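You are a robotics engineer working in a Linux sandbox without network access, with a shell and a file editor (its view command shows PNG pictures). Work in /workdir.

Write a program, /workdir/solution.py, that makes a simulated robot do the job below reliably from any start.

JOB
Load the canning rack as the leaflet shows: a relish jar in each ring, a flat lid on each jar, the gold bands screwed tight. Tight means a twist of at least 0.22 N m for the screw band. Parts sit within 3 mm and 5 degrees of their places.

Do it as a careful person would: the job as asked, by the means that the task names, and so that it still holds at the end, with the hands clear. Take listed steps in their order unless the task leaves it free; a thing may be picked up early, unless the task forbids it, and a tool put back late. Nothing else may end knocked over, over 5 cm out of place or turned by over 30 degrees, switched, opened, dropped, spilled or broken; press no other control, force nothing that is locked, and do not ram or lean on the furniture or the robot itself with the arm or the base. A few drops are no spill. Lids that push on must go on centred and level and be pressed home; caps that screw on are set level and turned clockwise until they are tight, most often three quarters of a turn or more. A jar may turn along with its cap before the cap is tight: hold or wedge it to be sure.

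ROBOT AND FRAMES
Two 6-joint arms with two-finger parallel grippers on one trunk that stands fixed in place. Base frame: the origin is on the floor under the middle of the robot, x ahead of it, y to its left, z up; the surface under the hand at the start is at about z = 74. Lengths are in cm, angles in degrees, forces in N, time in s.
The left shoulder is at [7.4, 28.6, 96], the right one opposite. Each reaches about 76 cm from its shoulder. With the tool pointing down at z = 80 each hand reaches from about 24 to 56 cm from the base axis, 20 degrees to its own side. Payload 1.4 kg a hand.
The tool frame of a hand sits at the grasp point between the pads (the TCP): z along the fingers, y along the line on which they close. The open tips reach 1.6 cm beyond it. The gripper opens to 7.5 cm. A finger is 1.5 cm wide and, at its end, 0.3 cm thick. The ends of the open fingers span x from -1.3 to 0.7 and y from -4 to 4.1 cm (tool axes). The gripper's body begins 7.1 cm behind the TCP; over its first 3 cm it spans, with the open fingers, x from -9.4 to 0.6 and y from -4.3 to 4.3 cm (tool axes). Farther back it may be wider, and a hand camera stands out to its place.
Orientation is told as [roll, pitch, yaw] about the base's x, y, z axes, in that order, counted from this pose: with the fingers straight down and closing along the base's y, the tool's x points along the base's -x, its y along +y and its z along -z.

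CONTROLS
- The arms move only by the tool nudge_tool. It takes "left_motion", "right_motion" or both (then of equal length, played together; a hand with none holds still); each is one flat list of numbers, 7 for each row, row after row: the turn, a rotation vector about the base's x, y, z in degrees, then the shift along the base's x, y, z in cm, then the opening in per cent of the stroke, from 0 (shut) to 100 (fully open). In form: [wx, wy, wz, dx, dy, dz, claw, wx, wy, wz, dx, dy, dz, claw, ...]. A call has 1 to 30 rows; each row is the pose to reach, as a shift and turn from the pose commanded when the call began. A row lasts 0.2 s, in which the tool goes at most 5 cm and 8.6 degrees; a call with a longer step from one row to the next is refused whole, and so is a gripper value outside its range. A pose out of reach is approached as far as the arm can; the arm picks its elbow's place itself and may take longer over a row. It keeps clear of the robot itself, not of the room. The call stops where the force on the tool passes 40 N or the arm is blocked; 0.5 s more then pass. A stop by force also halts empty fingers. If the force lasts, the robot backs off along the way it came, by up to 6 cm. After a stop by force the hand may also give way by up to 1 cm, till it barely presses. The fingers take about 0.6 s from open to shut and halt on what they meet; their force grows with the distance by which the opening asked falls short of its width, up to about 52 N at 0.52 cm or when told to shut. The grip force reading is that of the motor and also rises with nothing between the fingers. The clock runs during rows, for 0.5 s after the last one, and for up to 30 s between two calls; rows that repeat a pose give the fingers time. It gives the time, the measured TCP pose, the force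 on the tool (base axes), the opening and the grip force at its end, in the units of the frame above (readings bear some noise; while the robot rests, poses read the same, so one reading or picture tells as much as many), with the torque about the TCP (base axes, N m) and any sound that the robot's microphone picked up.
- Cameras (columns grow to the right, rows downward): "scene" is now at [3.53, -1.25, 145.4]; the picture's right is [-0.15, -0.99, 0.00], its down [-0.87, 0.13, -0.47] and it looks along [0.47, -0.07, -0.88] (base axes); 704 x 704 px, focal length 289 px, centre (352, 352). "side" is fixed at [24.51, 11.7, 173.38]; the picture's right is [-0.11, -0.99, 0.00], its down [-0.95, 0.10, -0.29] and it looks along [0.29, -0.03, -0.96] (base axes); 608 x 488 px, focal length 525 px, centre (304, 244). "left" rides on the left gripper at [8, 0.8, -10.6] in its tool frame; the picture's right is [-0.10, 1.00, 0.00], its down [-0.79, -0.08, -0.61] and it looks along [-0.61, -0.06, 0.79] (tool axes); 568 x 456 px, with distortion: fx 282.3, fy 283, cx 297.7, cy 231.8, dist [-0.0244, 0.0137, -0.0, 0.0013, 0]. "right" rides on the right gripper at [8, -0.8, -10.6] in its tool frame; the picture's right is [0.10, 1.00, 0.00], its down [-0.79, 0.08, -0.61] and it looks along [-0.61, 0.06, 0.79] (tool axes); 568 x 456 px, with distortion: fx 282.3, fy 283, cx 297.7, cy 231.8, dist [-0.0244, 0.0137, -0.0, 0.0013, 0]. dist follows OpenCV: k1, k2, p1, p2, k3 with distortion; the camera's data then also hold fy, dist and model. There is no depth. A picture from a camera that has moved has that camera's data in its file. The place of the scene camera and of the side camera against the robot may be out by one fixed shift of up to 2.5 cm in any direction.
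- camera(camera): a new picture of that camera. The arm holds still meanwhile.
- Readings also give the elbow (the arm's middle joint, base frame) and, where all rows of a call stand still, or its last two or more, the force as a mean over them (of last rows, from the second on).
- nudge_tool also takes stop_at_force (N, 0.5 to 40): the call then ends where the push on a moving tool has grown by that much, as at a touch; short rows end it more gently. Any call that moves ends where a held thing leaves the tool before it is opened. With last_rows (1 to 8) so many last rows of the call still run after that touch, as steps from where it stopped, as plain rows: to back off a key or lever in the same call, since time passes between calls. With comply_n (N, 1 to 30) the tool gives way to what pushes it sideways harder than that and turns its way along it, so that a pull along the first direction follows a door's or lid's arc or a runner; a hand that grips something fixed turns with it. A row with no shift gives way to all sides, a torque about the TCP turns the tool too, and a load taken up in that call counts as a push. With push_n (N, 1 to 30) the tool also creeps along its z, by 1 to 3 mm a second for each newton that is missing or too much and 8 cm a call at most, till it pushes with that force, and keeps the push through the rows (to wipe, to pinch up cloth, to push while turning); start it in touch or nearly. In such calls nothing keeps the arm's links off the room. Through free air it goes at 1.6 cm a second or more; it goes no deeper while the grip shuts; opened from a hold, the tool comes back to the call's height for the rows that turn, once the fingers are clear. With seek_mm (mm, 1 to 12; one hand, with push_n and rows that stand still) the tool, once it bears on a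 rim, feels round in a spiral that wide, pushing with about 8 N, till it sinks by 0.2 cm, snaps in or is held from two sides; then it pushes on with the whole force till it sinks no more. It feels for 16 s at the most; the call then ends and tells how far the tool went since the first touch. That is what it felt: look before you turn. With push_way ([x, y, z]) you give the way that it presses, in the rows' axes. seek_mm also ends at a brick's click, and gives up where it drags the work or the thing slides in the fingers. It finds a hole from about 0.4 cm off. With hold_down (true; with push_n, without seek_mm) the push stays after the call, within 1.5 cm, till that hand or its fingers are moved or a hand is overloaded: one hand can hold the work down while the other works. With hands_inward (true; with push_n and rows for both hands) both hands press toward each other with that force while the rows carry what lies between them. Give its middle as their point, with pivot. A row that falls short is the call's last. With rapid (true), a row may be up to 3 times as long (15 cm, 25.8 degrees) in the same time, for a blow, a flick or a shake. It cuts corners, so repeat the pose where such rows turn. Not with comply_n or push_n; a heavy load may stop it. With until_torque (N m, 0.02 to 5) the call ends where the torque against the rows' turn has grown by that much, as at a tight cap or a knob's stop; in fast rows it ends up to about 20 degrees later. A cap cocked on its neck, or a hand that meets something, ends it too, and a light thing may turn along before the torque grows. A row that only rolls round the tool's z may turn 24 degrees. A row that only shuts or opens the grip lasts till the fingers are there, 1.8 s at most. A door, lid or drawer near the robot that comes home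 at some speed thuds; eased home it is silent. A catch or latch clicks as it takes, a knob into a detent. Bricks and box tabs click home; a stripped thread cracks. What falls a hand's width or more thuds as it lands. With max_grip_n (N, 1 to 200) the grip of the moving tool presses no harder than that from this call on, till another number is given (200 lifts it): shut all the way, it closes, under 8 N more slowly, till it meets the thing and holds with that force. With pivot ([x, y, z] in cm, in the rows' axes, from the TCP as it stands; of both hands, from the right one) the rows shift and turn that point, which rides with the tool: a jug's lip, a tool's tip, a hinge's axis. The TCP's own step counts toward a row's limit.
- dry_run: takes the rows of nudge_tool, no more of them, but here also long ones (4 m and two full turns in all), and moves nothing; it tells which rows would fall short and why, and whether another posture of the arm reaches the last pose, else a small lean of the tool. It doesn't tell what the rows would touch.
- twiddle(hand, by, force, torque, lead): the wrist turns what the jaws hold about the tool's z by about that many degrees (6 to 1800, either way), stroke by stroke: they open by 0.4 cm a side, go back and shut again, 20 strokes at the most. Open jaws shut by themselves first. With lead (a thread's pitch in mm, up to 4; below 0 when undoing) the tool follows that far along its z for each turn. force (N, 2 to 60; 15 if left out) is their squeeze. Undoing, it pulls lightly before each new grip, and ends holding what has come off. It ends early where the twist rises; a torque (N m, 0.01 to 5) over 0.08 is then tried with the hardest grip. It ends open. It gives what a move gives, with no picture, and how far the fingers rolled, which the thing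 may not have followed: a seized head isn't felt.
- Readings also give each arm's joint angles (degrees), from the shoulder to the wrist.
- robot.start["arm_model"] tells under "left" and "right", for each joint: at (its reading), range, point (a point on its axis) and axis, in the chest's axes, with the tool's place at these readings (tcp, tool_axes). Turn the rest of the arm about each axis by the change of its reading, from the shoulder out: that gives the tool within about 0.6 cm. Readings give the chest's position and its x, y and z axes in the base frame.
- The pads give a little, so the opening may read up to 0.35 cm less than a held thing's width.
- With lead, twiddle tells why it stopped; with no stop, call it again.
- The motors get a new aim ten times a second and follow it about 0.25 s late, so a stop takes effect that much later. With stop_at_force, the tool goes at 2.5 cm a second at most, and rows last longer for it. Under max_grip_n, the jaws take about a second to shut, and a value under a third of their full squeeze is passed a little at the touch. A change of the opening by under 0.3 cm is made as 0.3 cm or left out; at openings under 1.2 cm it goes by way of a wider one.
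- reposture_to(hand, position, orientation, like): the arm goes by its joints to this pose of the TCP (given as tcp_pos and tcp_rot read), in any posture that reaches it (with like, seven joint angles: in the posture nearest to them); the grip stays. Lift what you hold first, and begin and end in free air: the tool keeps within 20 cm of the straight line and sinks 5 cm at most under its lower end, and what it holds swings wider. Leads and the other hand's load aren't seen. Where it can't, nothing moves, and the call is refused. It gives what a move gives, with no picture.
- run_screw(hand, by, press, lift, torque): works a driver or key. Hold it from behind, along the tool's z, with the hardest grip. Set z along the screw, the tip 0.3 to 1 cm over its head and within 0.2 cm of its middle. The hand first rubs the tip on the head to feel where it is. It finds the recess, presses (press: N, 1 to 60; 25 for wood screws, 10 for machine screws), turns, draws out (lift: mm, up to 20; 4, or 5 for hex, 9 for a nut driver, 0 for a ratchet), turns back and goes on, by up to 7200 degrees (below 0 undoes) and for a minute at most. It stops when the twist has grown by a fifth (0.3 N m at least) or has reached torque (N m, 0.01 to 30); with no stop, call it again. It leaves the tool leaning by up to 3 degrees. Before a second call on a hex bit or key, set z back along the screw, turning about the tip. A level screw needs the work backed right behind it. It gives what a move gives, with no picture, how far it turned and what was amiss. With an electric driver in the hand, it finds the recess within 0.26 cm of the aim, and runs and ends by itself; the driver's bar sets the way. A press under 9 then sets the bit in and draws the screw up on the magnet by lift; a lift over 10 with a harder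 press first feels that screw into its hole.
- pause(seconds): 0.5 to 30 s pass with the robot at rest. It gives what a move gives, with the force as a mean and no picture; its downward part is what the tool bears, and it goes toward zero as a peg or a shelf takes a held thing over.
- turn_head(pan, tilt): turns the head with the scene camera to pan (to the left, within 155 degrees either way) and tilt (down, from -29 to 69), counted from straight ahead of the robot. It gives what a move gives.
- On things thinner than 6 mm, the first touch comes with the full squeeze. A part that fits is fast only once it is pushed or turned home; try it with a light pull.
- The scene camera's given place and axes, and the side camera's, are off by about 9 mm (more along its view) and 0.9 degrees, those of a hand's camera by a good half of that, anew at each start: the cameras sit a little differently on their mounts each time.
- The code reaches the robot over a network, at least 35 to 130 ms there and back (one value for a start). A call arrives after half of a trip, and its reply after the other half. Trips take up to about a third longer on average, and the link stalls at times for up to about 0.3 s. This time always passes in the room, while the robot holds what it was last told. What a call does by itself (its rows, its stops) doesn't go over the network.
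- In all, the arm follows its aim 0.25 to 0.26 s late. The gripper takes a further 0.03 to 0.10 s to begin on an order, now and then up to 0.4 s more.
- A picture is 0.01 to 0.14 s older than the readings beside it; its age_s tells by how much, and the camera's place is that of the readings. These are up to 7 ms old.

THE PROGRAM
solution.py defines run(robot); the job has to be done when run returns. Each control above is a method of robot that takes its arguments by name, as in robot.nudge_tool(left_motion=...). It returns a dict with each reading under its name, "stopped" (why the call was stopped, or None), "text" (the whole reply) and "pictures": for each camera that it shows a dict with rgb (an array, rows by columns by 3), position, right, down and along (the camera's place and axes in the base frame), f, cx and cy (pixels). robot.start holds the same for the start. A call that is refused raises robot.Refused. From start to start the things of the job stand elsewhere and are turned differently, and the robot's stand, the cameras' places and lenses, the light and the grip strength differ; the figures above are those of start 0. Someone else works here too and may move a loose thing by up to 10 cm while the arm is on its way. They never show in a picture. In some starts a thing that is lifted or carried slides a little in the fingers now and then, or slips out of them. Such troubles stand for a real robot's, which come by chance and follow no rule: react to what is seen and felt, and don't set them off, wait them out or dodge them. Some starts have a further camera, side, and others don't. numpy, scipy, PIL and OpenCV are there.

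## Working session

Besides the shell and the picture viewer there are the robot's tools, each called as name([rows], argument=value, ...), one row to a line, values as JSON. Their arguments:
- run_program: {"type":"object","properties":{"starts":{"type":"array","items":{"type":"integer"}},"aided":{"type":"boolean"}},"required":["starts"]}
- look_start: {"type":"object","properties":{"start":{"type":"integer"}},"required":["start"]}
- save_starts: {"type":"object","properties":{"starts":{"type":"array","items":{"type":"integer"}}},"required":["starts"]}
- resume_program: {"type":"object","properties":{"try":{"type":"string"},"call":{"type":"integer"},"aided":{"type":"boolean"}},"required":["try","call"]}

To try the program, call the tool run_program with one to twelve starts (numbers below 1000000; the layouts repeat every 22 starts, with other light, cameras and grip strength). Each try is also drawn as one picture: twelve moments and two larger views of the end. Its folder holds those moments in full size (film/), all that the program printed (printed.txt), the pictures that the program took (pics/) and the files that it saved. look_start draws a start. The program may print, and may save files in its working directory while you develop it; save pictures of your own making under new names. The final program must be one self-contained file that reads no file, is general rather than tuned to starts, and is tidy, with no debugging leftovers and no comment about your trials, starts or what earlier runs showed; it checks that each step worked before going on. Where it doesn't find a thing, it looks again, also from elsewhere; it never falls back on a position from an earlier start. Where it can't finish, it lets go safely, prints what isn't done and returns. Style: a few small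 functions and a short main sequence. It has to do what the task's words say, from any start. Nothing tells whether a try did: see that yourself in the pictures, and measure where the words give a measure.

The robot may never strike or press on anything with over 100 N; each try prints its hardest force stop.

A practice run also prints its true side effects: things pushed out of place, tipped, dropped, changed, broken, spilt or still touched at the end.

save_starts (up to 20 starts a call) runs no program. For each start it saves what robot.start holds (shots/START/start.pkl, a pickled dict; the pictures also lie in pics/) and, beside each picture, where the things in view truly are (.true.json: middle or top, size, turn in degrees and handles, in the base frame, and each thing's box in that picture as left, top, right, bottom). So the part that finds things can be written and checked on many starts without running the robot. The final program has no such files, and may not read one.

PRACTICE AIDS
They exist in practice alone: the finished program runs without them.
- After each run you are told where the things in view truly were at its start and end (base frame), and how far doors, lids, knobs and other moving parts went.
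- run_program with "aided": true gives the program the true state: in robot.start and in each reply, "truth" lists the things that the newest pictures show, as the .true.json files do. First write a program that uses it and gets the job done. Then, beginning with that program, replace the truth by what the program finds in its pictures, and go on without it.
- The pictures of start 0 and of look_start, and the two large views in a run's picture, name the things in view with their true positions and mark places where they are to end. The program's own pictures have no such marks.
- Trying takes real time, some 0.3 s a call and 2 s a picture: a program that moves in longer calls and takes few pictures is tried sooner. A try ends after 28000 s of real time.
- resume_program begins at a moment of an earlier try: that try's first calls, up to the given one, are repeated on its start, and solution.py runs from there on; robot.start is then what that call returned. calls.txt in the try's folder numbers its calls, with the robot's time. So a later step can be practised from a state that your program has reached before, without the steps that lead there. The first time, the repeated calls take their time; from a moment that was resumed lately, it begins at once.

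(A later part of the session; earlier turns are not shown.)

```bash
cd /workdir; wc -l src/*.py; cat src/a_core.py src/d_arm.py
```

```text
  153 src/a_core.py
  160 src/b_vision.py
  103 src/c_rack.py
  199 src/d_arm.py
  112 src/e_bench.py
  180 src/f_plan.py
  558 src/g_skills.py
 1465 total
import collections
import copy
import functools
import itertools

import cv2
import numpy as np
from scipy.ndimage import distance_transform_edt, map_coordinates
from scipy.optimize import least_squares
from scipy.spatial import cKDTree
from scipy.spatial.transform import Rotation, Slerp

TABLE = 74.0
PLATE, PEG = TABLE + 0.8, TABLE + 2.2
DOT_PITCH = 1.4
JAR_WEIGHT = 2.5
TIGHT = 0.4
RING = np.array([4.78, 4.78, 0])
KINDS = ("jar", "lid", "band")
SIZE = {"rack": (11, 0), "jar": (2.95, 7.8), "lid": (2.55, 0.3), "band": (2.9, 1.4)}
CELLS = np.moveaxis(np.mgrid[0:110, -75:90, TABLE:TABLE + 1][..., 0], 0, -1)
LEDGE = np.array([16.7, 85.4])
PARK = np.array([25.0, 34, 101])
STIFFNESS = np.array([80, 80, 80, 10, 10, 10])
FRICTION = np.array([0.12, 0.32, 0.1, 0.2, 0.2, 0.22])
LIMITS = np.array([165, 78, 76, 110])
UP = np.array([0.0, 0.0, 1.0])
DOWN = np.diag([-1.0, 1.0, -1.0])
SIDE = {"left": 1, "right": -1}
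MOUNT = {"left": ([8.0, 0.79, -10.68], [-28.46, -31.38, 91.76]),
         "right": ([8.0, -0.79, -10.68], [-30.58, -27.72, 81.09])}
APEX = np.array([0.55, 3.9, 1.55])
ERROR_SCALE = np.array([1.5, 2.5, 2.5, 2.5, 2.5, 2.5, 3, 3, 3, 0.8, 0.8, 0.6, 0.6, 0.6, 0.6, 0.6, 0.6])


def rot(vector):
    return Rotation.from_rotvec(vector, degrees=True).as_matrix()


def rotvec(matrix):
    return Rotation.from_matrix(matrix).as_rotvec(degrees=True)


def spin(angle):
    return rot(np.multiply.outer(angle, UP))


def aim(heading, pitch):
    """Tool axes with the jaws closing level and the fingers leaning by pitch toward heading."""
    return spin(heading) @ rot([0, -pitch, 0]) @ DOWN


def heading_of(axes):
    return np.degrees(np.arctan2(-axes[0, 1], axes[1, 1]))


def wrap(angle, period=360):
    return (angle + period / 2) % period - period / 2


def span(a, b):
    """Level distance."""
    return np.linalg.norm((a - b)[..., :2], axis=-1)


def forward(side, joints, error=np.zeros(17)):
    """Tool poses for rows of joint angles; error holds joint offsets, sag, base lean and base shift."""
    a = np.atleast_2d(joints)
    lean = np.radians(np.cumsum(a[:, 1:4], axis=1) - [0, 13.76, 0])
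    levers = np.cumsum((np.sin(lean) * [0.46, 0.44, 0.42])[:, ::-1], axis=1)[:, ::-1]
    a = a + error[:6] + np.pad((levers - [0.7, 0.5, 0.1]) * error[6:9], ((0, 0), (1, 2)))
    axes = rot([error[9], error[10], 0])
    point = np.array([6, 30 * side, 96]) + error[11:14]
    x, y, z = np.eye(3)
    links = ((z, 0, [2, 0, 0]), (y, 0, [0, 0, 26.4]), (y, 90, [24.5, 0, 6]), (y, 90, [0, 0, -7.4]),
             (x, 0, [0, 0, 0]), (z, 0, [-4.4, 0, -16.63]))
    for angle, (axis, zero, link) in zip(a.T, links):
        axes = axes @ rot(np.outer(angle - zero, axis))
        point = point + axes @ link
    return point, axes @ DOWN


def inverse(side, point, axes):
    """Joint angles for tool poses, and how far (cm) the arm is from being fully stretched."""
    wrist = point + axes @ [-4.4, 0, -16.63] - [6, 30 * side, 96]
    swing = np.degrees(np.arctan2(wrist[..., 1], wrist[..., 0]))
    lean, tip, roll = Rotation.from_matrix(spin(-swing) @ axes @ DOWN).as_euler("YXZ").T
    x = np.hypot(wrist[..., 0], wrist[..., 1]) - 2 + 7.4 * np.sin(lean)
    z = wrist[..., 2] + 7.4 * np.cos(lean)
    bend = np.arccos(np.clip((x * x + z * z - 26.4 ** 2 - 25.224 ** 2) / (2 * 26.4 * 25.224), -1, 1))
    shoulder = np.degrees(np.arctan2(x, z) - np.arctan2(25.224 * np.sin(bend), 26.4 + 25.224 * np.cos(bend)))
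    elbow = np.degrees(bend) + 13.76
    joints = [swing, shoulder, elbow, np.degrees(lean) + 180 - shoulder - elbow, np.degrees(tip), np.degrees(roll)]
    return np.stack(joints, axis=-1), 51.624 - np.hypot(x, z)


class View:
    """A picture and the pose of its camera."""

    def __init__(self, picture):
        self.rgb = picture["rgb"].astype(np.float32)
        self.point = np.array(picture["position"], float)
        self.axes = Rotation.from_matrix(np.array([picture[k] for k in ("right", "down", "along")]).T).as_matrix()
        self.lens = np.array([[picture["f"], 0, picture["cx"]], [0, picture.get("fy", picture["f"]), picture["cy"]],
                              [0, 0, 1.0]])
        self.dist = np.array(picture.get("dist", np.zeros(5)), float)

    def logs(self):
        return np.log(cv2.GaussianBlur(self.rgb, (0, 0), 0.7) + 8).transpose(2, 0, 1)

    def marks(self):
        return colour_marks(self.logs)

    def edges(self):
        return edge_marks(self.logs)

    def project(self, points):
        local = (points - self.point) @ self.axes
        xy = local[..., :2] / np.maximum(local[..., 2:], np.linalg.norm(local, axis=-1, keepdims=True) / 8)
        r2 = np.minimum((xy ** 2).sum(-1, keepdims=True), 4)
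        k1, k2, _, p2, _ = self.dist
        xy = xy * (1 + k1 * r2 + k2 * r2 ** 2 + 2 * p2 * xy[..., :1]) + r2 * [p2, 0]
        return xy * np.diag(self.lens)[:2] + self.lens[:2, 2]

    def shows(self, points):
        pixels = self.project(points)
        return ((pixels > 0) & (pixels < self.rgb.shape[1::-1])).all(-1)

    def rays(self, pixels):
        xy = cv2.undistortPoints(np.reshape(pixels, (-1, 1, 2)).astype(float), self.lens, self.dist)[:, 0]
        return np.c_[xy, np.ones(len(xy))] @ self.axes.T

    def on_level(self, pixels, z):
        rays = self.rays(pixels)
        return self.point + rays * (z - self.point[2]) / np.minimum(rays[:, 2:], -1e-3)

    def sample(self, image, points):
        return lookup(image, self.project(points))


def lookup(image, pixels):
    """Image values at rows of pixels; NaN outside the picture."""
    uv = np.clip(pixels, -9, 9999).astype(np.float32).reshape(-1, pixels.shape[-2], 2)
    values = cv2.remap(image, uv[..., 0], uv[..., 1], cv2.INTER_LINEAR, borderValue=(np.nan,) * 4)
    return values.reshape(pixels.shape[:-1] + image.shape[2:])


def circle(count):
    angle = np.linspace(0, 2 * np.pi, count, endpoint=False)
    return np.c_[np.cos(angle), np.sin(angle), np.zeros(count)]


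# ---------------------------------------------------------------- the arms

class Trouble(Exception):
    """A step did not go as planned."""


def chain(corners, gap):
    """Points at most gap apart along a polyline."""
    corners = np.array(corners, float)
    return np.vstack([np.linspace(a, b, int(np.linalg.norm(b - a) / gap) + 1, endpoint=False)
                      for a, b in zip(corners, corners[1:])] + [corners[-1:]])


@functools.lru_cache
def hand_balls(claw):
    """Balls (x, y, z, radius) in the tool's frame that outline the hand."""
    x, z = chain([(0.7, -6.6), (0.65, 1.5), (-0.4, 1.5), (-1.5, 0), (-3, -2), (-4.3, -3.3), (-8.6, -5), (-8.6, -6.6)], 1).T
    inner = np.full_like(x, claw * 0.0375)
    fingers = [np.c_[x, side * y, z, 0 * x] for side in (1, -1) for y in (inner, inner + np.interp(z, [-6, 1.5], [2, 0.3]))]
    body = chain([(x, y, -7.8, 0.7) for x, y in ((-0.1, 3.6), (-8.7, 3.6), (-8.7, -3.6), (-0.1, -3.6), (-0.1, 3.6))], 1.5)
    wrist = chain([(-4.4, 0, -10.5, 3), (-4.4, 0, -16.6, 4), (-4.4, 0, -24, 4)], 3)
    return np.vstack([*fingers, body, wrist, chain([(-1.5, 0, -12.2, 0.9), (7, 0, -11.8, 0.9)], 1.5), [(8.8, 0, -11.7, 1.9)]])


class Arm:
    """One arm, addressed in true poses: its readings are corrected by a model fitted to its camera's views."""

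    def __init__(self, robot, name):
        self.robot, self.name, self.side = robot, name, SIDE[name]
        self.shoulder = np.array([6.0, 30 * self.side, 96])
        self.error, self.mount = np.zeros(17), np.array(MOUNT[name][0])
        self.claw, self.load, self.sightings = 100, None, []
        self.take(robot.start)
        self.begin()

    def begin(self):
        """Starts afresh from where the hand is."""
        self.sent, self.aimed, self.goal = self.read, self.read, self.pose
        self.trim, self.drag, self.press = np.zeros(6), np.zeros(6), 0

    def take(self, reply):
        axes = Rotation.from_euler("xyz", reply[self.name + "_tcp_rot"], degrees=True).as_matrix() @ DOWN
        self.read = np.array(reply[self.name + "_tcp_pos"]), axes
        self.width = reply[self.name + "_grip_width"]
        self.twist = reply[self.name + "_moment"][2]
        self.reply = reply

    @property
    def pose(self):
        return self.to_true(*self.read)

    def bearing(self, point):
        return np.degrees(np.arctan2(point[..., 1] - self.shoulder[1], point[..., 0] - self.shoulder[0]))

    def to_true(self, point, axes):
        joints, _ = inverse(self.side, point, axes)
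        (plain,), (plain_axes,) = forward(self.side, joints)
        (true,), (true_axes,) = forward(self.side, joints, self.error)
        return true + point - plain, true_axes @ plain_axes.T @ axes

    def to_read(self, point, axes):
        read, read_axes = point, axes
        for _ in range(4):
            true, true_axes = self.to_true(read, read_axes)
            read, read_axes = read + point - true, axes @ true_axes.T @ read_axes
        return read, read_axes

    def levers(self, joints):
        """How many metres the tool rises for each radian of each joint."""
        points, _ = forward(self.side, joints + np.vstack([np.zeros(6), np.eye(6) * 0.01]))
        return (points[1:, 2] - points[0, 2]) / 100 / np.radians(0.01)

    def give(self):
        """How many cm the hand yields to one newton from below."""
        return 100 * (self.levers(inverse(self.side, *self.read)[0]) ** 2 / STIFFNESS).sum()

    def lead(self, point, axes):
        """The pose to command so that the soft, rubbing joints get to this read pose and press down as asked."""
        joints, before = inverse(self.side, point, axes)[0], inverse(self.side, *self.aimed)[0]
        self.aimed, self.drag = (point, axes), np.clip(self.drag + (joints - before) / 0.08, -1, 1)
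        bend = FRICTION * self.drag - np.degrees(self.press * self.levers(joints) / STIFFNESS)
        (plain, bent), (plain_axes, bent_axes) = forward(self.side, [joints, joints + bend])
        return point + bent - plain, bent_axes @ plain_axes.T @ axes

    def look(self):
        view = View(self.robot.camera(camera=self.name)["pictures"][self.name])
        axes = view.axes @ rot(MOUNT[self.name][1]).T
        view.read = view.point - axes @ MOUNT[self.name][0], axes
        return self.locate(view)

    def locate(self, view):
        view.tool = point, axes = self.to_true(*view.read)
        view.point = point + axes @ self.mount
        view.axes = axes @ rot(self.error[14:]) @ rot(MOUNT[self.name][1])
        return view

    def find_mount(self, views):
        """Places the camera on the hand from where the open fingertips appear."""
        view = self.locate(views[0])
        rays = view.rays(finger_apexes(np.max([v.rgb[..., 0] for v in views], axis=0))) @ view.tool[1]
        rays /= np.linalg.norm(rays[:, ::2], axis=1, keepdims=True)
        self.mount = APEX * [1, 0, 1] - rays.mean(0) * 2 * APEX[1] / (rays[1, 1] - rays[0, 1])

    def send(self, poses, **options):
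        """Plays read poses as rows."""
        for first in range(0, len(poses), 30):
            point, axes = self.sent
            rows = [[*rotvec(a @ axes.T), *(p - point), self.claw] for p, a in poses[first:first + 30]]
            self.take(self.robot.nudge_tool(**{self.name + "_motion": np.ravel(rows).tolist()}, **options))
            self.sent = poses[first + len(rows) - 1]
            short = "out of reach" in self.reply["text"] and np.linalg.norm(self.read[0] - self.sent[0]) > 2.5
            if self.reply["stopped"] or short:
                self.begin()
                raise Trouble(f"the {self.name} arm stopped: {self.reply['stopped'] or 'out of reach'}")

    def follow(self, path, speed=10, rest=1, press=0):
        """An eased move through true poses at about speed cm/s."""
        self.goal, self.press = path[-1], press - (JAR_WEIGHT if self.load and self.load[0] == "jar" else 0)
        path = [self.aimed] + [(p + self.trim[:3], rot(self.trim[3:]) @ a) for p, a in itertools.starmap(self.to_read, path)]
        points, turns = np.array([p for p, _ in path]), Rotation.from_matrix([a for _, a in path])
        times = np.maximum(np.linalg.norm(np.diff(points, axis=0), axis=1) / speed, (turns[1:] * turns[:-1].inv()).magnitude() / 0.68)
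        times = np.r_[0, np.cumsum(times + 1e-4)]
        steps = np.minimum(np.arange(1, 400) / 3, 1)
        count = np.searchsorted([np.minimum(steps[:n], steps[:n][::-1]).sum() for n in range(400)], times[-1] / 0.2)
        shares = np.cumsum(np.minimum(steps[:count], steps[:count][::-1]))
        moments = np.r_[shares / shares[-1], [1] * rest] * times[-1]
        rows = np.array([np.interp(moments, times, column) for column in points.T]).T
        turns = Slerp(times, turns)(moments).as_matrix()
        outward = (rows - self.shoulder) / np.linalg.norm(rows - self.shoulder, axis=1, keepdims=True)
        rows += outward * np.minimum(inverse(self.side, rows, turns)[1] - 0.25, 0)[:, None]
        self.send([self.lead(*pose) for pose in zip(rows, turns)])

    def move(self, point, axes=None, **options):
        self.follow([(point, self.goal[1] if axes is None else axes)], **options)

    def rise(self, height, **options):
        self.move(self.goal[0] + UP * height, **options)

    def relax(self):
        """Stops pushing toward a goal that the hand has not reached."""
        self.trim = np.zeros(6)
        self.move(*self.pose)

    def hop(self):
        """Goes up in one step, which also frees a hand that has come too near the robot's ledge."""
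        self.send([(self.sent[0] + UP * 4, self.sent[1])] * 3)
        self.aimed, self.goal = self.sent, self.pose

    def jaws(self, claw, force=200):
        self.claw = claw
        self.send([self.sent] * (2 if claw else 5), max_grip_n=force)

    def settle(self, within=0.12):
        """Takes out what friction and load leave between the goal and the readings."""
        target, target_axes = self.to_read(*self.goal)
        for _ in range(3):
            miss = np.r_[target - self.read[0], rotvec(target_axes @ self.read[1].T)]
            if np.linalg.norm(miss[:3] * [1, 1, 0.6]) < within and np.linalg.norm(miss[3:]) < 10 * within:
                break
            step = 0.7 * miss
            self.trim += step
            if np.linalg.norm(self.trim[:3]) > 2.5:
                raise Trouble(f"something holds the {self.name} hand back")
            self.send([self.lead(self.aimed[0] + step[:3], rot(step[3:]) @ self.aimed[1])] * 2)

    def reaches(self, points, axes):
        """How many cm the arm has to spare at these poses, also from the robot's ledge and the other, parked, hand."""
        joints, _ = inverse(self.side, points, axes)
        plain, plain_axes = forward(self.side, joints)
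        true, true_axes = forward(self.side, joints, self.error)
        points, axes, balls = points + plain - true, plain_axes @ true_axes.transpose(0, 2, 1) @ axes, hand_balls(90)
        joints, slack = inverse(self.side, points, axes)
        ledge = ((points[:, None] + balls[:, :3] @ axes.transpose(0, 2, 1))[..., ::2] - LEDGE).max(2) - balls[:, 3]
        other = span(points - 10 * axes[..., 2], PARK * [1, -self.side, 1]) - 17
        return np.min([slack - 0.3, (LIMITS - abs(joints[:, 2:])).min(1) / 4, 1.5 * ledge.min(1), other], axis=0)


def calibrate(arms, centre):
    """Fits the errors of the arms to their sightings of the rack; returns its centre, its turn and each misfit."""
    def misfits(values):
        rows = []
        for arm, error in zip(arms, values[3:].reshape(-1, 17) * ERROR_SCALE):
            reads, read_axes, places, frames = map(np.array, zip(*arm.sightings))
            points, axes = forward(arm.side, inverse(arm.side, reads, read_axes)[0], error)
            racks = axes @ rot(error[14:]) @ rot(MOUNT[arm.name][1]) @ frames.transpose(0, 2, 1)
            middles = points + axes @ arm.mount - np.einsum("nij,nj->ni", racks, places)
            turns = rotvec(spin(-values[2]) @ racks)
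            rows.append(np.c_[(middles - [*values[:2], PLATE]) / 0.08, turns / 0.2])
        return np.vstack(rows)

    _, axes, _, frame = arms[0].sightings[0]
    start = np.r_[centre[:2], heading_of(axes @ rot(MOUNT[arms[0].name][1]) @ frame.T), np.zeros(17 * len(arms))]
    values = least_squares(lambda v: np.r_[misfits(v).ravel(), v[3:]], start, loss="soft_l1", f_scale=2).x
    for arm, error in zip(arms, values[3:].reshape(-1, 17) * ERROR_SCALE):
        arm.error = error
        arm.goal = arm.to_true(*arm.aimed)
    return np.array([*values[:2], PLATE]), values[2], np.linalg.norm(misfits(values), axis=1)
```

```bash
cd /workdir; sed -n 1,330p src/g_skills.py
```

```text
# ---------------------------------------------------------------- looking about

FIELD = grid(np.array([45.0, 10, 0]), 70, 0.45)


class Head:
    """The scene camera; its place is put right once the rack's is known."""

    def __init__(self, robot):
        self.robot, self.error = robot, np.zeros(3)

    def look(self):
        view = View(self.robot.camera(camera="scene")["pictures"]["scene"])
        view.point = view.point + self.error
        return view

    def find_rack(self):
        for pan, tilt in ((0, 60), (25, 55), (-25, 55), (0, 45)):
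            self.robot.turn_head(pan=pan, tilt=tilt)
            view = self.look()
            for centre in spot(view, "rack", FIELD[::3] + UP * PLATE, 1):
                return view, centre
        raise Trouble("the rack is not to be seen")


def park(arm, bench, aside=False):
    point, axes = (PARK - [0, 19, 0], aim(-90 * arm.side, 10)) if aside else (PARK, aim(0, 10))
    if span(arm.goal[0], point * [1, arm.side, 1]) > 3:
        travel(arm, bench, point * [1, arm.side, 1], axes, rest=2)
        if np.linalg.norm(arm.pose[0] - arm.goal[0]) > 0.9:
            arm.begin()


def look_down(arm, bench, point, heading, pitch=20, height=19):
    """A picture of a point from a hand above it; from the side, if the point lies close to the robot's ledge."""
    heading = np.copysign(85, arm.bearing(point)) if point[0] < 29 and abs(heading) < 70 else heading
    axes = aim(heading, pitch)
    camera = point + spin(heading) @ [-height * np.tan(np.radians(pitch + 14)), 0, height]
    travel(arm, bench, bench.nearest_free(arm, camera - axes @ arm.mount, axes), axes, rest=3)
    return arm.look()


def learn_arms(arms, bench):
    """Lets each hand view the rack from several sides and fits the arms to that; returns the rack's pose."""
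    views = []
    for arm in arms:
        own, arm.sightings = [], []
        for swing, pitch, height in ((55, 15, 21), (0, 5, 25), (0, 35, 17), (-55, 15, 21), (-65, 45, 15)):
            own.append(look_down(arm, bench, bench.centre, arm.bearing(bench.centre) + swing * arm.side, pitch, height))
            seen = bench.sight(own[-1])
            if seen:
                arm.sightings.append((*own[-1].read, *seen))
                views.append((own[-1], seen))
        park(arm, bench)
        arm.find_mount(own)
    if min(len(arm.sightings) for arm in arms) < 3:
        raise Trouble("the hands do not see the rack")
    centre, yaw, misfits = calibrate(arms, bench.centre)
    if misfits.max() > 8:
        raise Trouble("the rack has moved")
    for view, seen in views:
        view.point, view.axes = centre + spin(yaw) @ seen[0], spin(yaw) @ seen[1]
    return centre, max((yaw, yaw + 90), key=lambda turn: sum(handle_marks(view, centre, turn) for view, _ in views))


def note_parts(view, bench, cells):
    """Brings the list of loose parts up to date from a picture; returns those that it shows."""
    free = map_coordinates(bench.table, (cells - CELLS[0, 0]).T[:2], order=0) > -8
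    for peg in bench.pegs:
        free |= span(cells, peg) < 13.5
    cells = cells[free & (span(cells, bench.centre) > 11)] * [1, 1, 0]
    blank(view, bench.centre, 11, 0)
    for ring in np.flatnonzero(bench.held):
        blank(view, bench.ring(ring), 3.5, 8.5)
    found = {}
    for kind, levels in (("band", [TABLE]), ("jar", [TABLE]), ("lid", [PEG, TABLE])):
        found[kind] = spot(view, kind, np.vstack([cells + UP * level for level in levels]), bench.wanted(kind))
        unseen = [foot for foot in bench.loose[kind] if all(span(foot, other) > 4.5 for other in found[kind])]
        bench.loose[kind] = (found[kind] + sorted(unseen, key=view.shows))[:bench.wanted(kind)]
    bench.map_room()
    return found


def survey(head, arms, bench, kind):
    """Looks for the loose parts from the head, then with a hand out of its view, then from the hands."""
    for aside in (None, *arms):
        for arm in arms:
            park(arm, bench, arm is aside)
        note_parts(head.look(), bench, FIELD[np.all([span(FIELD, ghost) > 3 for ghost in bench.ghosts + [FIELD[0]]], axis=0)])
        if len(bench.loose[kind]) == bench.wanted(kind):
            break
    points = sorted(CELLS[::15, ::15][bench.table[::15, ::15] > 2], key=lambda point: span(point, bench.centre))
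    for point in bench.pegs[:kind == "lid"] + points[:12]:
        if not bench.loose[kind]:
            arm, other = sorted(arms, key=lambda arm: span(point, arm.shoulder))
            park(other, bench)
            note_parts(look_down(arm, bench, point, arm.bearing(point), 15, 24), bench, grid(point, 20, 0.3))
    if not bench.loose[kind]:
        bench.ghosts = []
        raise Trouble(f"no loose {kind} is to be seen")


def refit(view, kind, guess, radius, doubt=0.25):
    foot, score = fit(view, kind, guess, radius, doubt)
    if score < SHARP[kind]:
        raise Trouble(f"the {kind} is not where it should be")
    return foot


def refit_level(view, kind, guess, radius):
    """The same for a part whose height is known."""
    return np.r_[refit(view, kind, guess, radius, 0.06)[:2], guess[2]]


def seat_on_jar(view, kind, guess):
    """Where a lid or band belongs, judged by the body of its jar if that shows well enough."""
    foot, score = fit(view, "body", guess - UP * SEAT[kind], 0.8, 0.2)
    return foot + UP * SEAT[kind] if score > 0.33 else guess


# ---------------------------------------------------------------- picking up and putting down

def stand_off(plan, foot):
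    axes = aim(plan.heading, plan.pitch)
    return hand_at(foot, plan.grip, axes) - axes[:, 2] * STAND_OFF, axes


def approach(plan, foot):
    """From standing off, moves the open jaws round a part."""
    axes = aim(plan.heading, plan.pitch)
    plan.arm.follow([stand_off(plan, foot), (hand_at(foot, plan.grip, axes), axes)], speed=4, rest=2)
    plan.arm.settle()


def grasp(plan, foot):
    approach(plan, foot)
    shut(plan.arm, plan.grip)


def shut(arm, grip):
    arm.jaws(0, grip.force)
    if abs(arm.width - grip.width) > 0.4:
        raise Trouble(f"the {arm.name} hand has no proper hold (width {arm.width} cm)")


def let_go(arm, claw):
    arm.jaws(claw)
    arm.load = None
    arm.move(arm.goal[0] - arm.goal[1][:, 2] * STAND_OFF, speed=6, rest=3)


def find_again(bench, kind, foot, plan):
    """Looks at a loose part from close by; returns where it stands now, or None if it has gone."""
    arm = plan.arm
    arm.jaws(plan.grip.claw)
    found = note_parts(look_down(arm, bench, foot, plan.heading), bench, grid(foot, 16, 0.3))[kind]
    bench.loose[kind] = [other for other in bench.loose[kind] if other is not foot]
    for other in found:
        if span(other, foot) < 4.5:
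            return other
    bench.ghosts.append(foot)


def pick_up(bench, kind, foot, plan):
    arm = plan.arm
    travel(arm, bench, *stand_off(plan, foot), rest=2)
    arm.settle(0.25)
    bench.loose[kind] = [other for other in bench.loose[kind] if other is not foot]
    view = arm.look()
    foot = foot if hidden(view.point, foot) else refit(view, kind, foot, 1.5)
    grasp(plan, foot)
    arm.load = kind, (foot - arm.pose[0]) @ arm.pose[1] * [1, 0, 1], plan
    point, axes = arm.goal
    if kind == "lid" and foot[2] > PEG - 0.6:
        bench.pegs.append(foot)
    point = point + UP * 1.5 - axes[:, 2] * [1, 1, 0] * (kind == "jar")
    arm.follow([(point, axes), (np.maximum(point, [LEDGE[0] + 6, -np.inf, 0]), axes)], speed=5)


def lag(arm):
    return arm.pose[0][2] - arm.goal[0][2]


def set_down(arm, bench):
    """Stands what the hand holds on a free part of the table, feeling for it, since the load may have slid."""
    kind, held, plan = arm.load
    foot, heading = free_spot(bench, kind, plan)
    axes, gap = aim(heading, plan.pitch), 1.4 + SIZE[kind][1] / 3
    travel(arm, bench, foot + UP * gap - axes @ held, axes, rest=2)
    free = lag(arm)
    for _ in np.arange(0, gap + 1, 0.6):
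        arm.rise(-0.6, speed=3, rest=2)
        if lag(arm) > free + 0.5:
            break
    let_go(arm, plan.grip.claw)
    bench.loose[kind].append(foot)


def find_load(arm, view):
    """Notes where the load sits in the hand, for it may have slid down between the fingers."""
    kind, held, plan = arm.load
    point, axes = view.tool
    guesses = point + axes @ held - np.outer(np.arange(0, SIZE[kind][1] / 3, 0.4), UP)
    guess, _ = max((fit(view, kind, guess, 0.6, 0.2) for guess in guesses), key=lambda found: found[1])
    arm.load = kind, (refit(view, kind, guess, 0.4) - point) @ axes, plan


def bring_over(arm, bench, ring, plan):
    """Holds the load over its ring and looks at both; returns where the load's foot is to go."""
    (kind, held, _), axes = arm.load, aim(plan.heading, plan.pitch)
    travel(arm, bench, bench.ring(ring) + UP * (SEAT[kind] + hover(kind, plan.pitch)) - axes @ held, axes, rest=2)
    arm.settle(0.25)
    view, before = arm.look(), bench.ring(ring)
    find_load(arm, view)
    if not bench.sight(view) and kind == "jar" or span(bench.ring(ring), before) > 2.5:
        raise Trouble("the rack is not where it should be")
    foot = bench.ring(ring)
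    if kind != "jar":
        under = KINDS[KINDS.index(kind) - 1]
        foot[:2] = refit_level(view, under, foot + UP * SEAT[under], 1.5)[:2]
    if kind == "band" and uncovered(view, foot + UP * SEAT["lid"]):
        raise Trouble("the jar has no lid")
    return foot + UP * SEAT[kind]


def lower(arm, foot, gap):
    """Lowers the load till it is exactly over foot, with a gap left."""
    point, axes = foot - arm.goal[1] @ arm.load[1], arm.goal[1]
    corner = max(gap, min(arm.goal[0][2] - point[2], 4))
    arm.follow([(point + UP * corner, axes), (point + UP * gap, axes)], speed=5, rest=2)
    arm.settle()


def line_up(arm, guess, gap):
    """Brings a lid or band close over its jar and lines the two up by sight; returns where its foot is to go."""
    (kind, held, plan), foot = arm.load, guess
    for within in (0.12, 0.15, 0.18, 0.2, 0.2):
        lower(arm, foot, gap)
        view = arm.look()
        point, axes = view.tool
        load, foot = refit(view, kind, point + axes @ held, 0.6), seat_on_jar(view, kind, np.r_[foot[:2], guess[2]])
        arm.load = kind, (load - point) @ axes, plan
        if span(foot, load) < within and load[2] - foot[2] < gap + 0.2:
            break
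    return foot


def seat_jar(arm, bench, ring, plan):
    for _ in range(3):
        lower(arm, bring_over(arm, bench, ring, plan), 3.7)
        arm.rise(-3.8, speed=3, rest=2)
        if lag(arm) < 0.8:
            return let_go(arm, BODY.claw)
    raise Trouble("the jar does not go into its ring")


def swing(arm, foot, grip, pitch, start, end, **options):
    """Turns the hand about the upright axis through foot."""
    headings = np.linspace(start, end, int(abs(end - start) / 6) + 2)
    arm.follow([(hand_at(foot, grip, axes), axes) for axes in aim(headings, pitch)], **options)


def seat_lid(arm, bench, ring, plan):
    """Lets the lid go just above its jar, where the fingertips stay clear of the rim."""
    foot = line_up(arm, bring_over(arm, bench, ring, plan), 0.65)
    let_go(arm, BAND.claw)
    centre_lid(bench, foot, plan)


def centre_lid(bench, foot, plan):
    """While the lid lies off centre, nudges it home by shutting the jaws lightly on the neck of its jar."""
    arm = plan.arm
    headings = np.array(stroke(arm, bench, foot, plan.pitch) or [plan.heading])
    for within in (0.22, 0.25, 0.25, 0.3, 0.35, 0.35):
        view = arm.look()
        foot = seat_on_jar(view, "lid", foot)
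        offset = (refit(view, "lid", foot, 1.8) - foot) * [1, 1, 0]
        if np.linalg.norm(offset) < within and not uncovered(view, foot):
            return
        plan = plan._replace(grip=RIM, heading=headings[np.argmax(abs(aim(headings, 0)[..., 1] @ offset))])
        arm.jaws(RIM.claw)
        travel(arm, bench, *stand_off(plan, foot + offset / 2))
        approach(plan, foot + offset / 2)
        arm.move(arm.goal[0] - offset / 2, speed=1)
        shut(arm, RIM)
        let_go(arm, BAND.claw)
    raise Trouble("the lid does not lie on its jar")


def feel_round(arm, radius, press):
    """Takes the hand round a small level circle and back, pressing down."""
    point, axes = arm.goal
    steps = [*circle(12), circle(12)[0], 0]
    arm.follow([(point + step * radius, axes) for step in steps], speed=1, rest=2, press=press)


def start_band(arm, guess):
    """Rests the band on the lid and feels round in widening circles till it drops over the neck; returns its seat."""
    for _ in range(4):
        foot = line_up(arm, guess, 1.75)
        arm.move(foot + UP * 1.25 - arm.goal[1] @ arm.load[1], speed=1.5)
        for radius in (0.06, 0.18, 0.3, 0.42, 0.54):
            feel_round(arm, radius, 0.95 / arm.give())
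            if lag(arm) < -0.45:
                return foot
        guess = foot + UP * lag(arm)
    raise Trouble("the band does not go over the neck of its jar")


def seat_band(arm, bench, ring, plan):
    """Sets the band on its jar and runs it down the thread, stroke by stroke."""
    start, end = plan.heading, stroke(arm, bench, bench.ring(ring) + UP * SEAT["band"], plan.pitch)[-1]
    foot = start_band(arm, bring_over(arm, bench, ring, plan))
    grip, arm.load = BAND._replace(pad=arm.load[1], height=0), None
    for turned in np.arange(0, 600, start - end):
        level = foot + UP * max(0.5 - turned / 900, 0)
        if turned:
            arm.jaws(BAND.claw)
            grip = BAND
            swing(arm, level, grip, plan.pitch, end, start, speed=15)
            arm.settle(0.15)
            shut(arm, grip)
        arm.move(hand_at(level, grip, arm.goal[1]), speed=2, press=5)
        swing(arm, level, grip, plan.pitch, start, end, speed=15, press=5)
        arm.move(arm.goal[0])
    let_go(arm, BAND.claw)
    refit(arm.look(), "band", foot, 0.8)
```

```bash
cd /workdir; sed -n 331,800p src/g_skills.py
```

```text
def load_next(head, arms, bench):
    """Takes the next part to its place on the rack, or nearer if it is out of easy reach."""
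    kind = KINDS[min(bench.held)]
    if not bench.loose[kind]:
        survey(head, arms, bench, kind)
    reaches = [min(span(bench.ring(ring), arm.shoulder) for arm in arms) for ring in range(4)]
    if bench.held == [1, 1, 1, 1] and max(reaches) > 58 and span(bench.centre, bench.home[0]) < 3:
        return slide_rack(arms, bench, *place_to_tighten(arms, bench, np.argmax(reaches)))
    index, plan, ring = next_move(arms, bench, kind)
    arm = plan.arm
    park(arms[arms[0] is arm], bench)
    foot = find_again(bench, kind, bench.loose[kind][index], plan)
    if foot is None:
        return
    plan, seat = plan_for(arm, bench, kind, foot, ring)
    pick_up(bench, kind, foot, plan)
    if seat is None:
        return set_down(arm, bench)
    bench.focus = ring
    {"jar": seat_jar, "lid": seat_lid, "band": seat_band}[kind](arm, bench, ring, seat)
    bench.held[ring], bench.focus = bench.held[ring] + 1, None


# ---------------------------------------------------------------- tightening

def face_jar(bench, plan, foot):
    """Brings the open hand in from far back to stand off a closed jar; returns where that stands as seen from there."""
    arm, (point, axes) = plan.arm, stand_off(plan, foot)
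    backs, turns = point - np.outer([6.5, 4.5, 2.5, 0], axes[:, 2]), np.array([axes] * 4)
    free = np.minimum(arm.reaches(backs, turns), bench.clearance(backs, turns, plan.grip.claw, foot) - 0.5) > 0
    arm.jaws(plan.grip.claw)
    travel(arm, bench, backs[np.argmax(free | [0, 0, 0, 1])], axes)
    arm.move(point, speed=6, rest=2)
    arm.settle(0.25)
    return refit(arm.look(), "closed", foot, 1.5, 0.4)


def twist_band(plan, foot):
    """One short stroke on the band, step by step; tells whether it met the twist of a tight band."""
    arm, headings = plan.arm, plan.heading + np.array([6, 4, 1, -2, -5, -8])
    swing(arm, foot, TURN, plan.pitch, plan.heading + wrap(heading_of(arm.goal[1]) - plan.heading), headings[0], speed=4)
    swing(arm, foot, TURN, plan.pitch, *headings[:2], speed=2, rest=2)
    idle = arm.twist
    shut(arm, TURN)
    for start, end in zip(headings[1:], headings[2:]):
        swing(arm, foot, TURN, plan.pitch, start, end, speed=2, rest=2)
        if arm.twist - idle > TIGHT:
            break
    tight = arm.twist - idle > TIGHT
    arm.jaws(TURN.claw)
    return tight


def tighten(bench, ring, hold, turn):
    """One hand holds the jar while the other, facing it, turns the band till two strokes in a row find it tight."""
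    park(turn.arm, bench)
    view_rack(hold.arm, bench)
    park(hold.arm, bench)
    turn_foot, hold_foot = (face_jar(bench, plan, bench.ring(ring)) for plan in (turn, hold))
    grasp(hold, hold_foot)
    approach(turn, turn_foot)
    firm = 0
    for _ in range(45):
        firm = firm + 1 if twist_band(turn, turn_foot) else 0
        if firm == 2:
            break
    for plan in (turn, hold):
        let_go(plan.arm, plan.grip.claw)
        park(plan.arm, bench)
    if firm < 2:
        raise Trouble("the band does not get tight")


def view_rack(arm, bench):
    """A picture of the rack from above, from which its pose is taken."""
    for swing in (0, 45, -45, 90):
        view = look_down(arm, bench, bench.centre, arm.bearing(bench.centre) + swing * arm.side, 12, 26)
        if bench.sight(view):
            return view
    raise Trouble("the rack is not where it should be")


def slide_rack(arms, bench, centre, yaw):
    """Slides the rack over the table by a handle, in as many holds as that takes."""
    for _ in range(6):
        if span(centre, bench.centre) < 1.5 and abs(wrap(yaw - bench.yaw)) < 6:
            return
        plan, end, route = way_to_slide(arms, route_to(bench, centre, yaw))
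        arm, facing = plan.arm, plan.heading - bench.yaw
        park(arms[arms[0] is arm], bench)
        arm.jaws(HANDLE.claw)
        view_rack(arm, bench)
        plan = plan._replace(heading=bench.yaw + facing)
        travel(arm, bench, *stand_off(plan, bench.handle(end)))
        arm.settle(0.2)
        grasp(plan, bench.handle(end))
        turns = [aim(stop.yaw + facing, plan.pitch) for stop in route]
        try:
            arm.follow([(hand_at(stop.handle(end), HANDLE, axes), axes) for stop, axes in zip(route, turns)][1:], speed=3, rest=2)
            arm.settle(0.6)
        finally:
            point, axes = arm.pose
            bench.yaw += wrap(heading_of(axes) - facing - bench.yaw)
            bench.centre = bench.centre + (point + axes @ HANDLE.pad - bench.handle(end)) * [1, 1, 0]
        arm.relax()
        let_go(arm, HANDLE.claw)
        view_rack(arm, bench)
        park(arm, bench)


def tighten_next(arms, bench):
    """Tightens the band that the hands get at best; if they get at none, slides the rack to where they do."""
    ways = {ring: way_to_tighten(arms, bench, ring) for ring in range(4) if bench.held[ring] == 3}
    ring = min(ways, key=lambda ring: ways[ring][0].cost)
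    if ways[ring][0].cost > 10:
        farthest = max(ways, key=lambda ring: sum(span(bench.ring(ring), arm.shoulder) for arm in arms))
        return slide_rack(arms, bench, *place_to_tighten(arms, bench, farthest))
    tighten(bench, ring, *ways[ring])
    bench.held[ring] = 4


# ---------------------------------------------------------------- the job

def prepare(head, arms):
    """Clears the view, finds the rack and learns the errors of the arms and the head."""
    for arm in arms:
        arm.move(PARK * [1, arm.side, 1], aim(0, 10), speed=18)
    centre, yaw = learn_arms(arms, Bench(*head.find_rack()))
    view, seen = head.find_rack()
    if span(centre, seen) > 7:
        raise Trouble("the rack has moved")
    head.error = centre - seen
    view.point += head.error
    return Bench(view, centre, yaw)


def shift_jar(arms, bench, top, shift):
    """Grips a closed jar by its band and shifts it a little within its ring."""
    plan = cheapest(ways_to_hold(arms, bench, top, [BAND]).values())
    arm = plan.arm
    park(arms[arms[0] is arm], bench)
    arm.jaws(BAND.claw)
    travel(arm, bench, *stand_off(plan, top), rest=2)
    arm.settle(0.25)
    grasp(plan, refit(arm.look(), "band", top, 1.5))
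    arm.move(arm.goal[0] + shift, speed=1, rest=2)
    arm.settle(0.08)
    let_go(arm, BAND.claw)


def nearest_arm(arms, bench):
    """The arm that is nearer to the rack, with the other one parked."""
    arm, other = sorted(arms, key=lambda arm: span(bench.centre, arm.shoulder))
    park(other, bench)
    return arm


def centre_jars(arms, bench):
    """Sees to it that each jar stands in the middle of its ring."""
    for within in (0.19, 0.19, 0.21, 0.23):
        view = view_rack(nearest_arm(arms, bench), bench)
        places = [bench.ring(ring) + UP * SEAT["band"] for ring in range(4)]
        tops = [refit_level(view, "band", place, 0.6) for place in places]
        astray = [(top, place - top) for top, place in zip(tops, places) if span(top, place) > within]
        if not astray:
            return
        for top, shift in astray:
            shift_jar(arms, bench, top, shift)


def read_ring(arm, bench, ring):
    """How many of jar, lid and band a ring holds, seen from above."""
    foot = bench.ring(ring)
    view = look_down(arm, bench, foot + UP * SEAT["lid"], arm.bearing(foot), 15, 16)
    shown = [likeness(view, kind, grid(foot + UP * SEAT[kind], 0.8, 0.2)).max() > SHOWN[kind] for kind in KINDS]
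    if not any(shown):
        return 0
    return 1 if uncovered(view, foot + UP * SEAT["lid"]) else 2 + shown[2]


def recover(head, arms, bench):
    """After trouble: puts down what is held, takes the hands away and sees how things stand."""
    for arm in sorted(arms, key=lambda arm: -arm.pose[0][2]):
        arm.relax()
        if arm.load and arm.width > 4:
            arm.hop()
            set_down(arm, bench)
        elif span(arm.goal[0], PARK * [1, arm.side, 1]) > 3:
            arm.jaws(min(arm.width / 0.075 + 25, 94))
            arm.load = None
            arm.hop()
        park(arm, bench)
    arm = nearest_arm(arms, bench)
    view_rack(arm, bench)
    if bench.focus is not None:
        bench.held[bench.focus], bench.focus = read_ring(arm, bench, bench.focus), None
    if min(bench.held) < 3:
        survey(head, arms, bench, KINDS[min(bench.held)])


def work(head, arms, bench):
    """Does what is left of the job."""
    for _ in range(30):
        if min(bench.held) < 3:
            load_next(head, arms, bench)
        elif min(bench.held) < 4:
            tighten_next(arms, bench)
    if min(bench.held) < 4:
        raise Trouble("the work makes no headway")
    home, bench.home = bench.home, None
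    if home and (span(home[0], bench.centre) > 3 or abs(wrap(home[1] - bench.yaw)) > 15):
        slide_rack(arms, bench, *home)
    centre_jars(arms, bench)
    for arm in arms:
        park(arm, bench)


def run(robot):
    head, arms, bench = Head(robot), [Arm(robot, name) for name in SIDE], None
    for _ in range(12):
        try:
            if bench:
                recover(head, arms, bench)
            bench = bench or prepare(head, arms)
            return work(head, arms, bench)
        except (Trouble, robot.Refused) as trouble:
            print(trouble)
```

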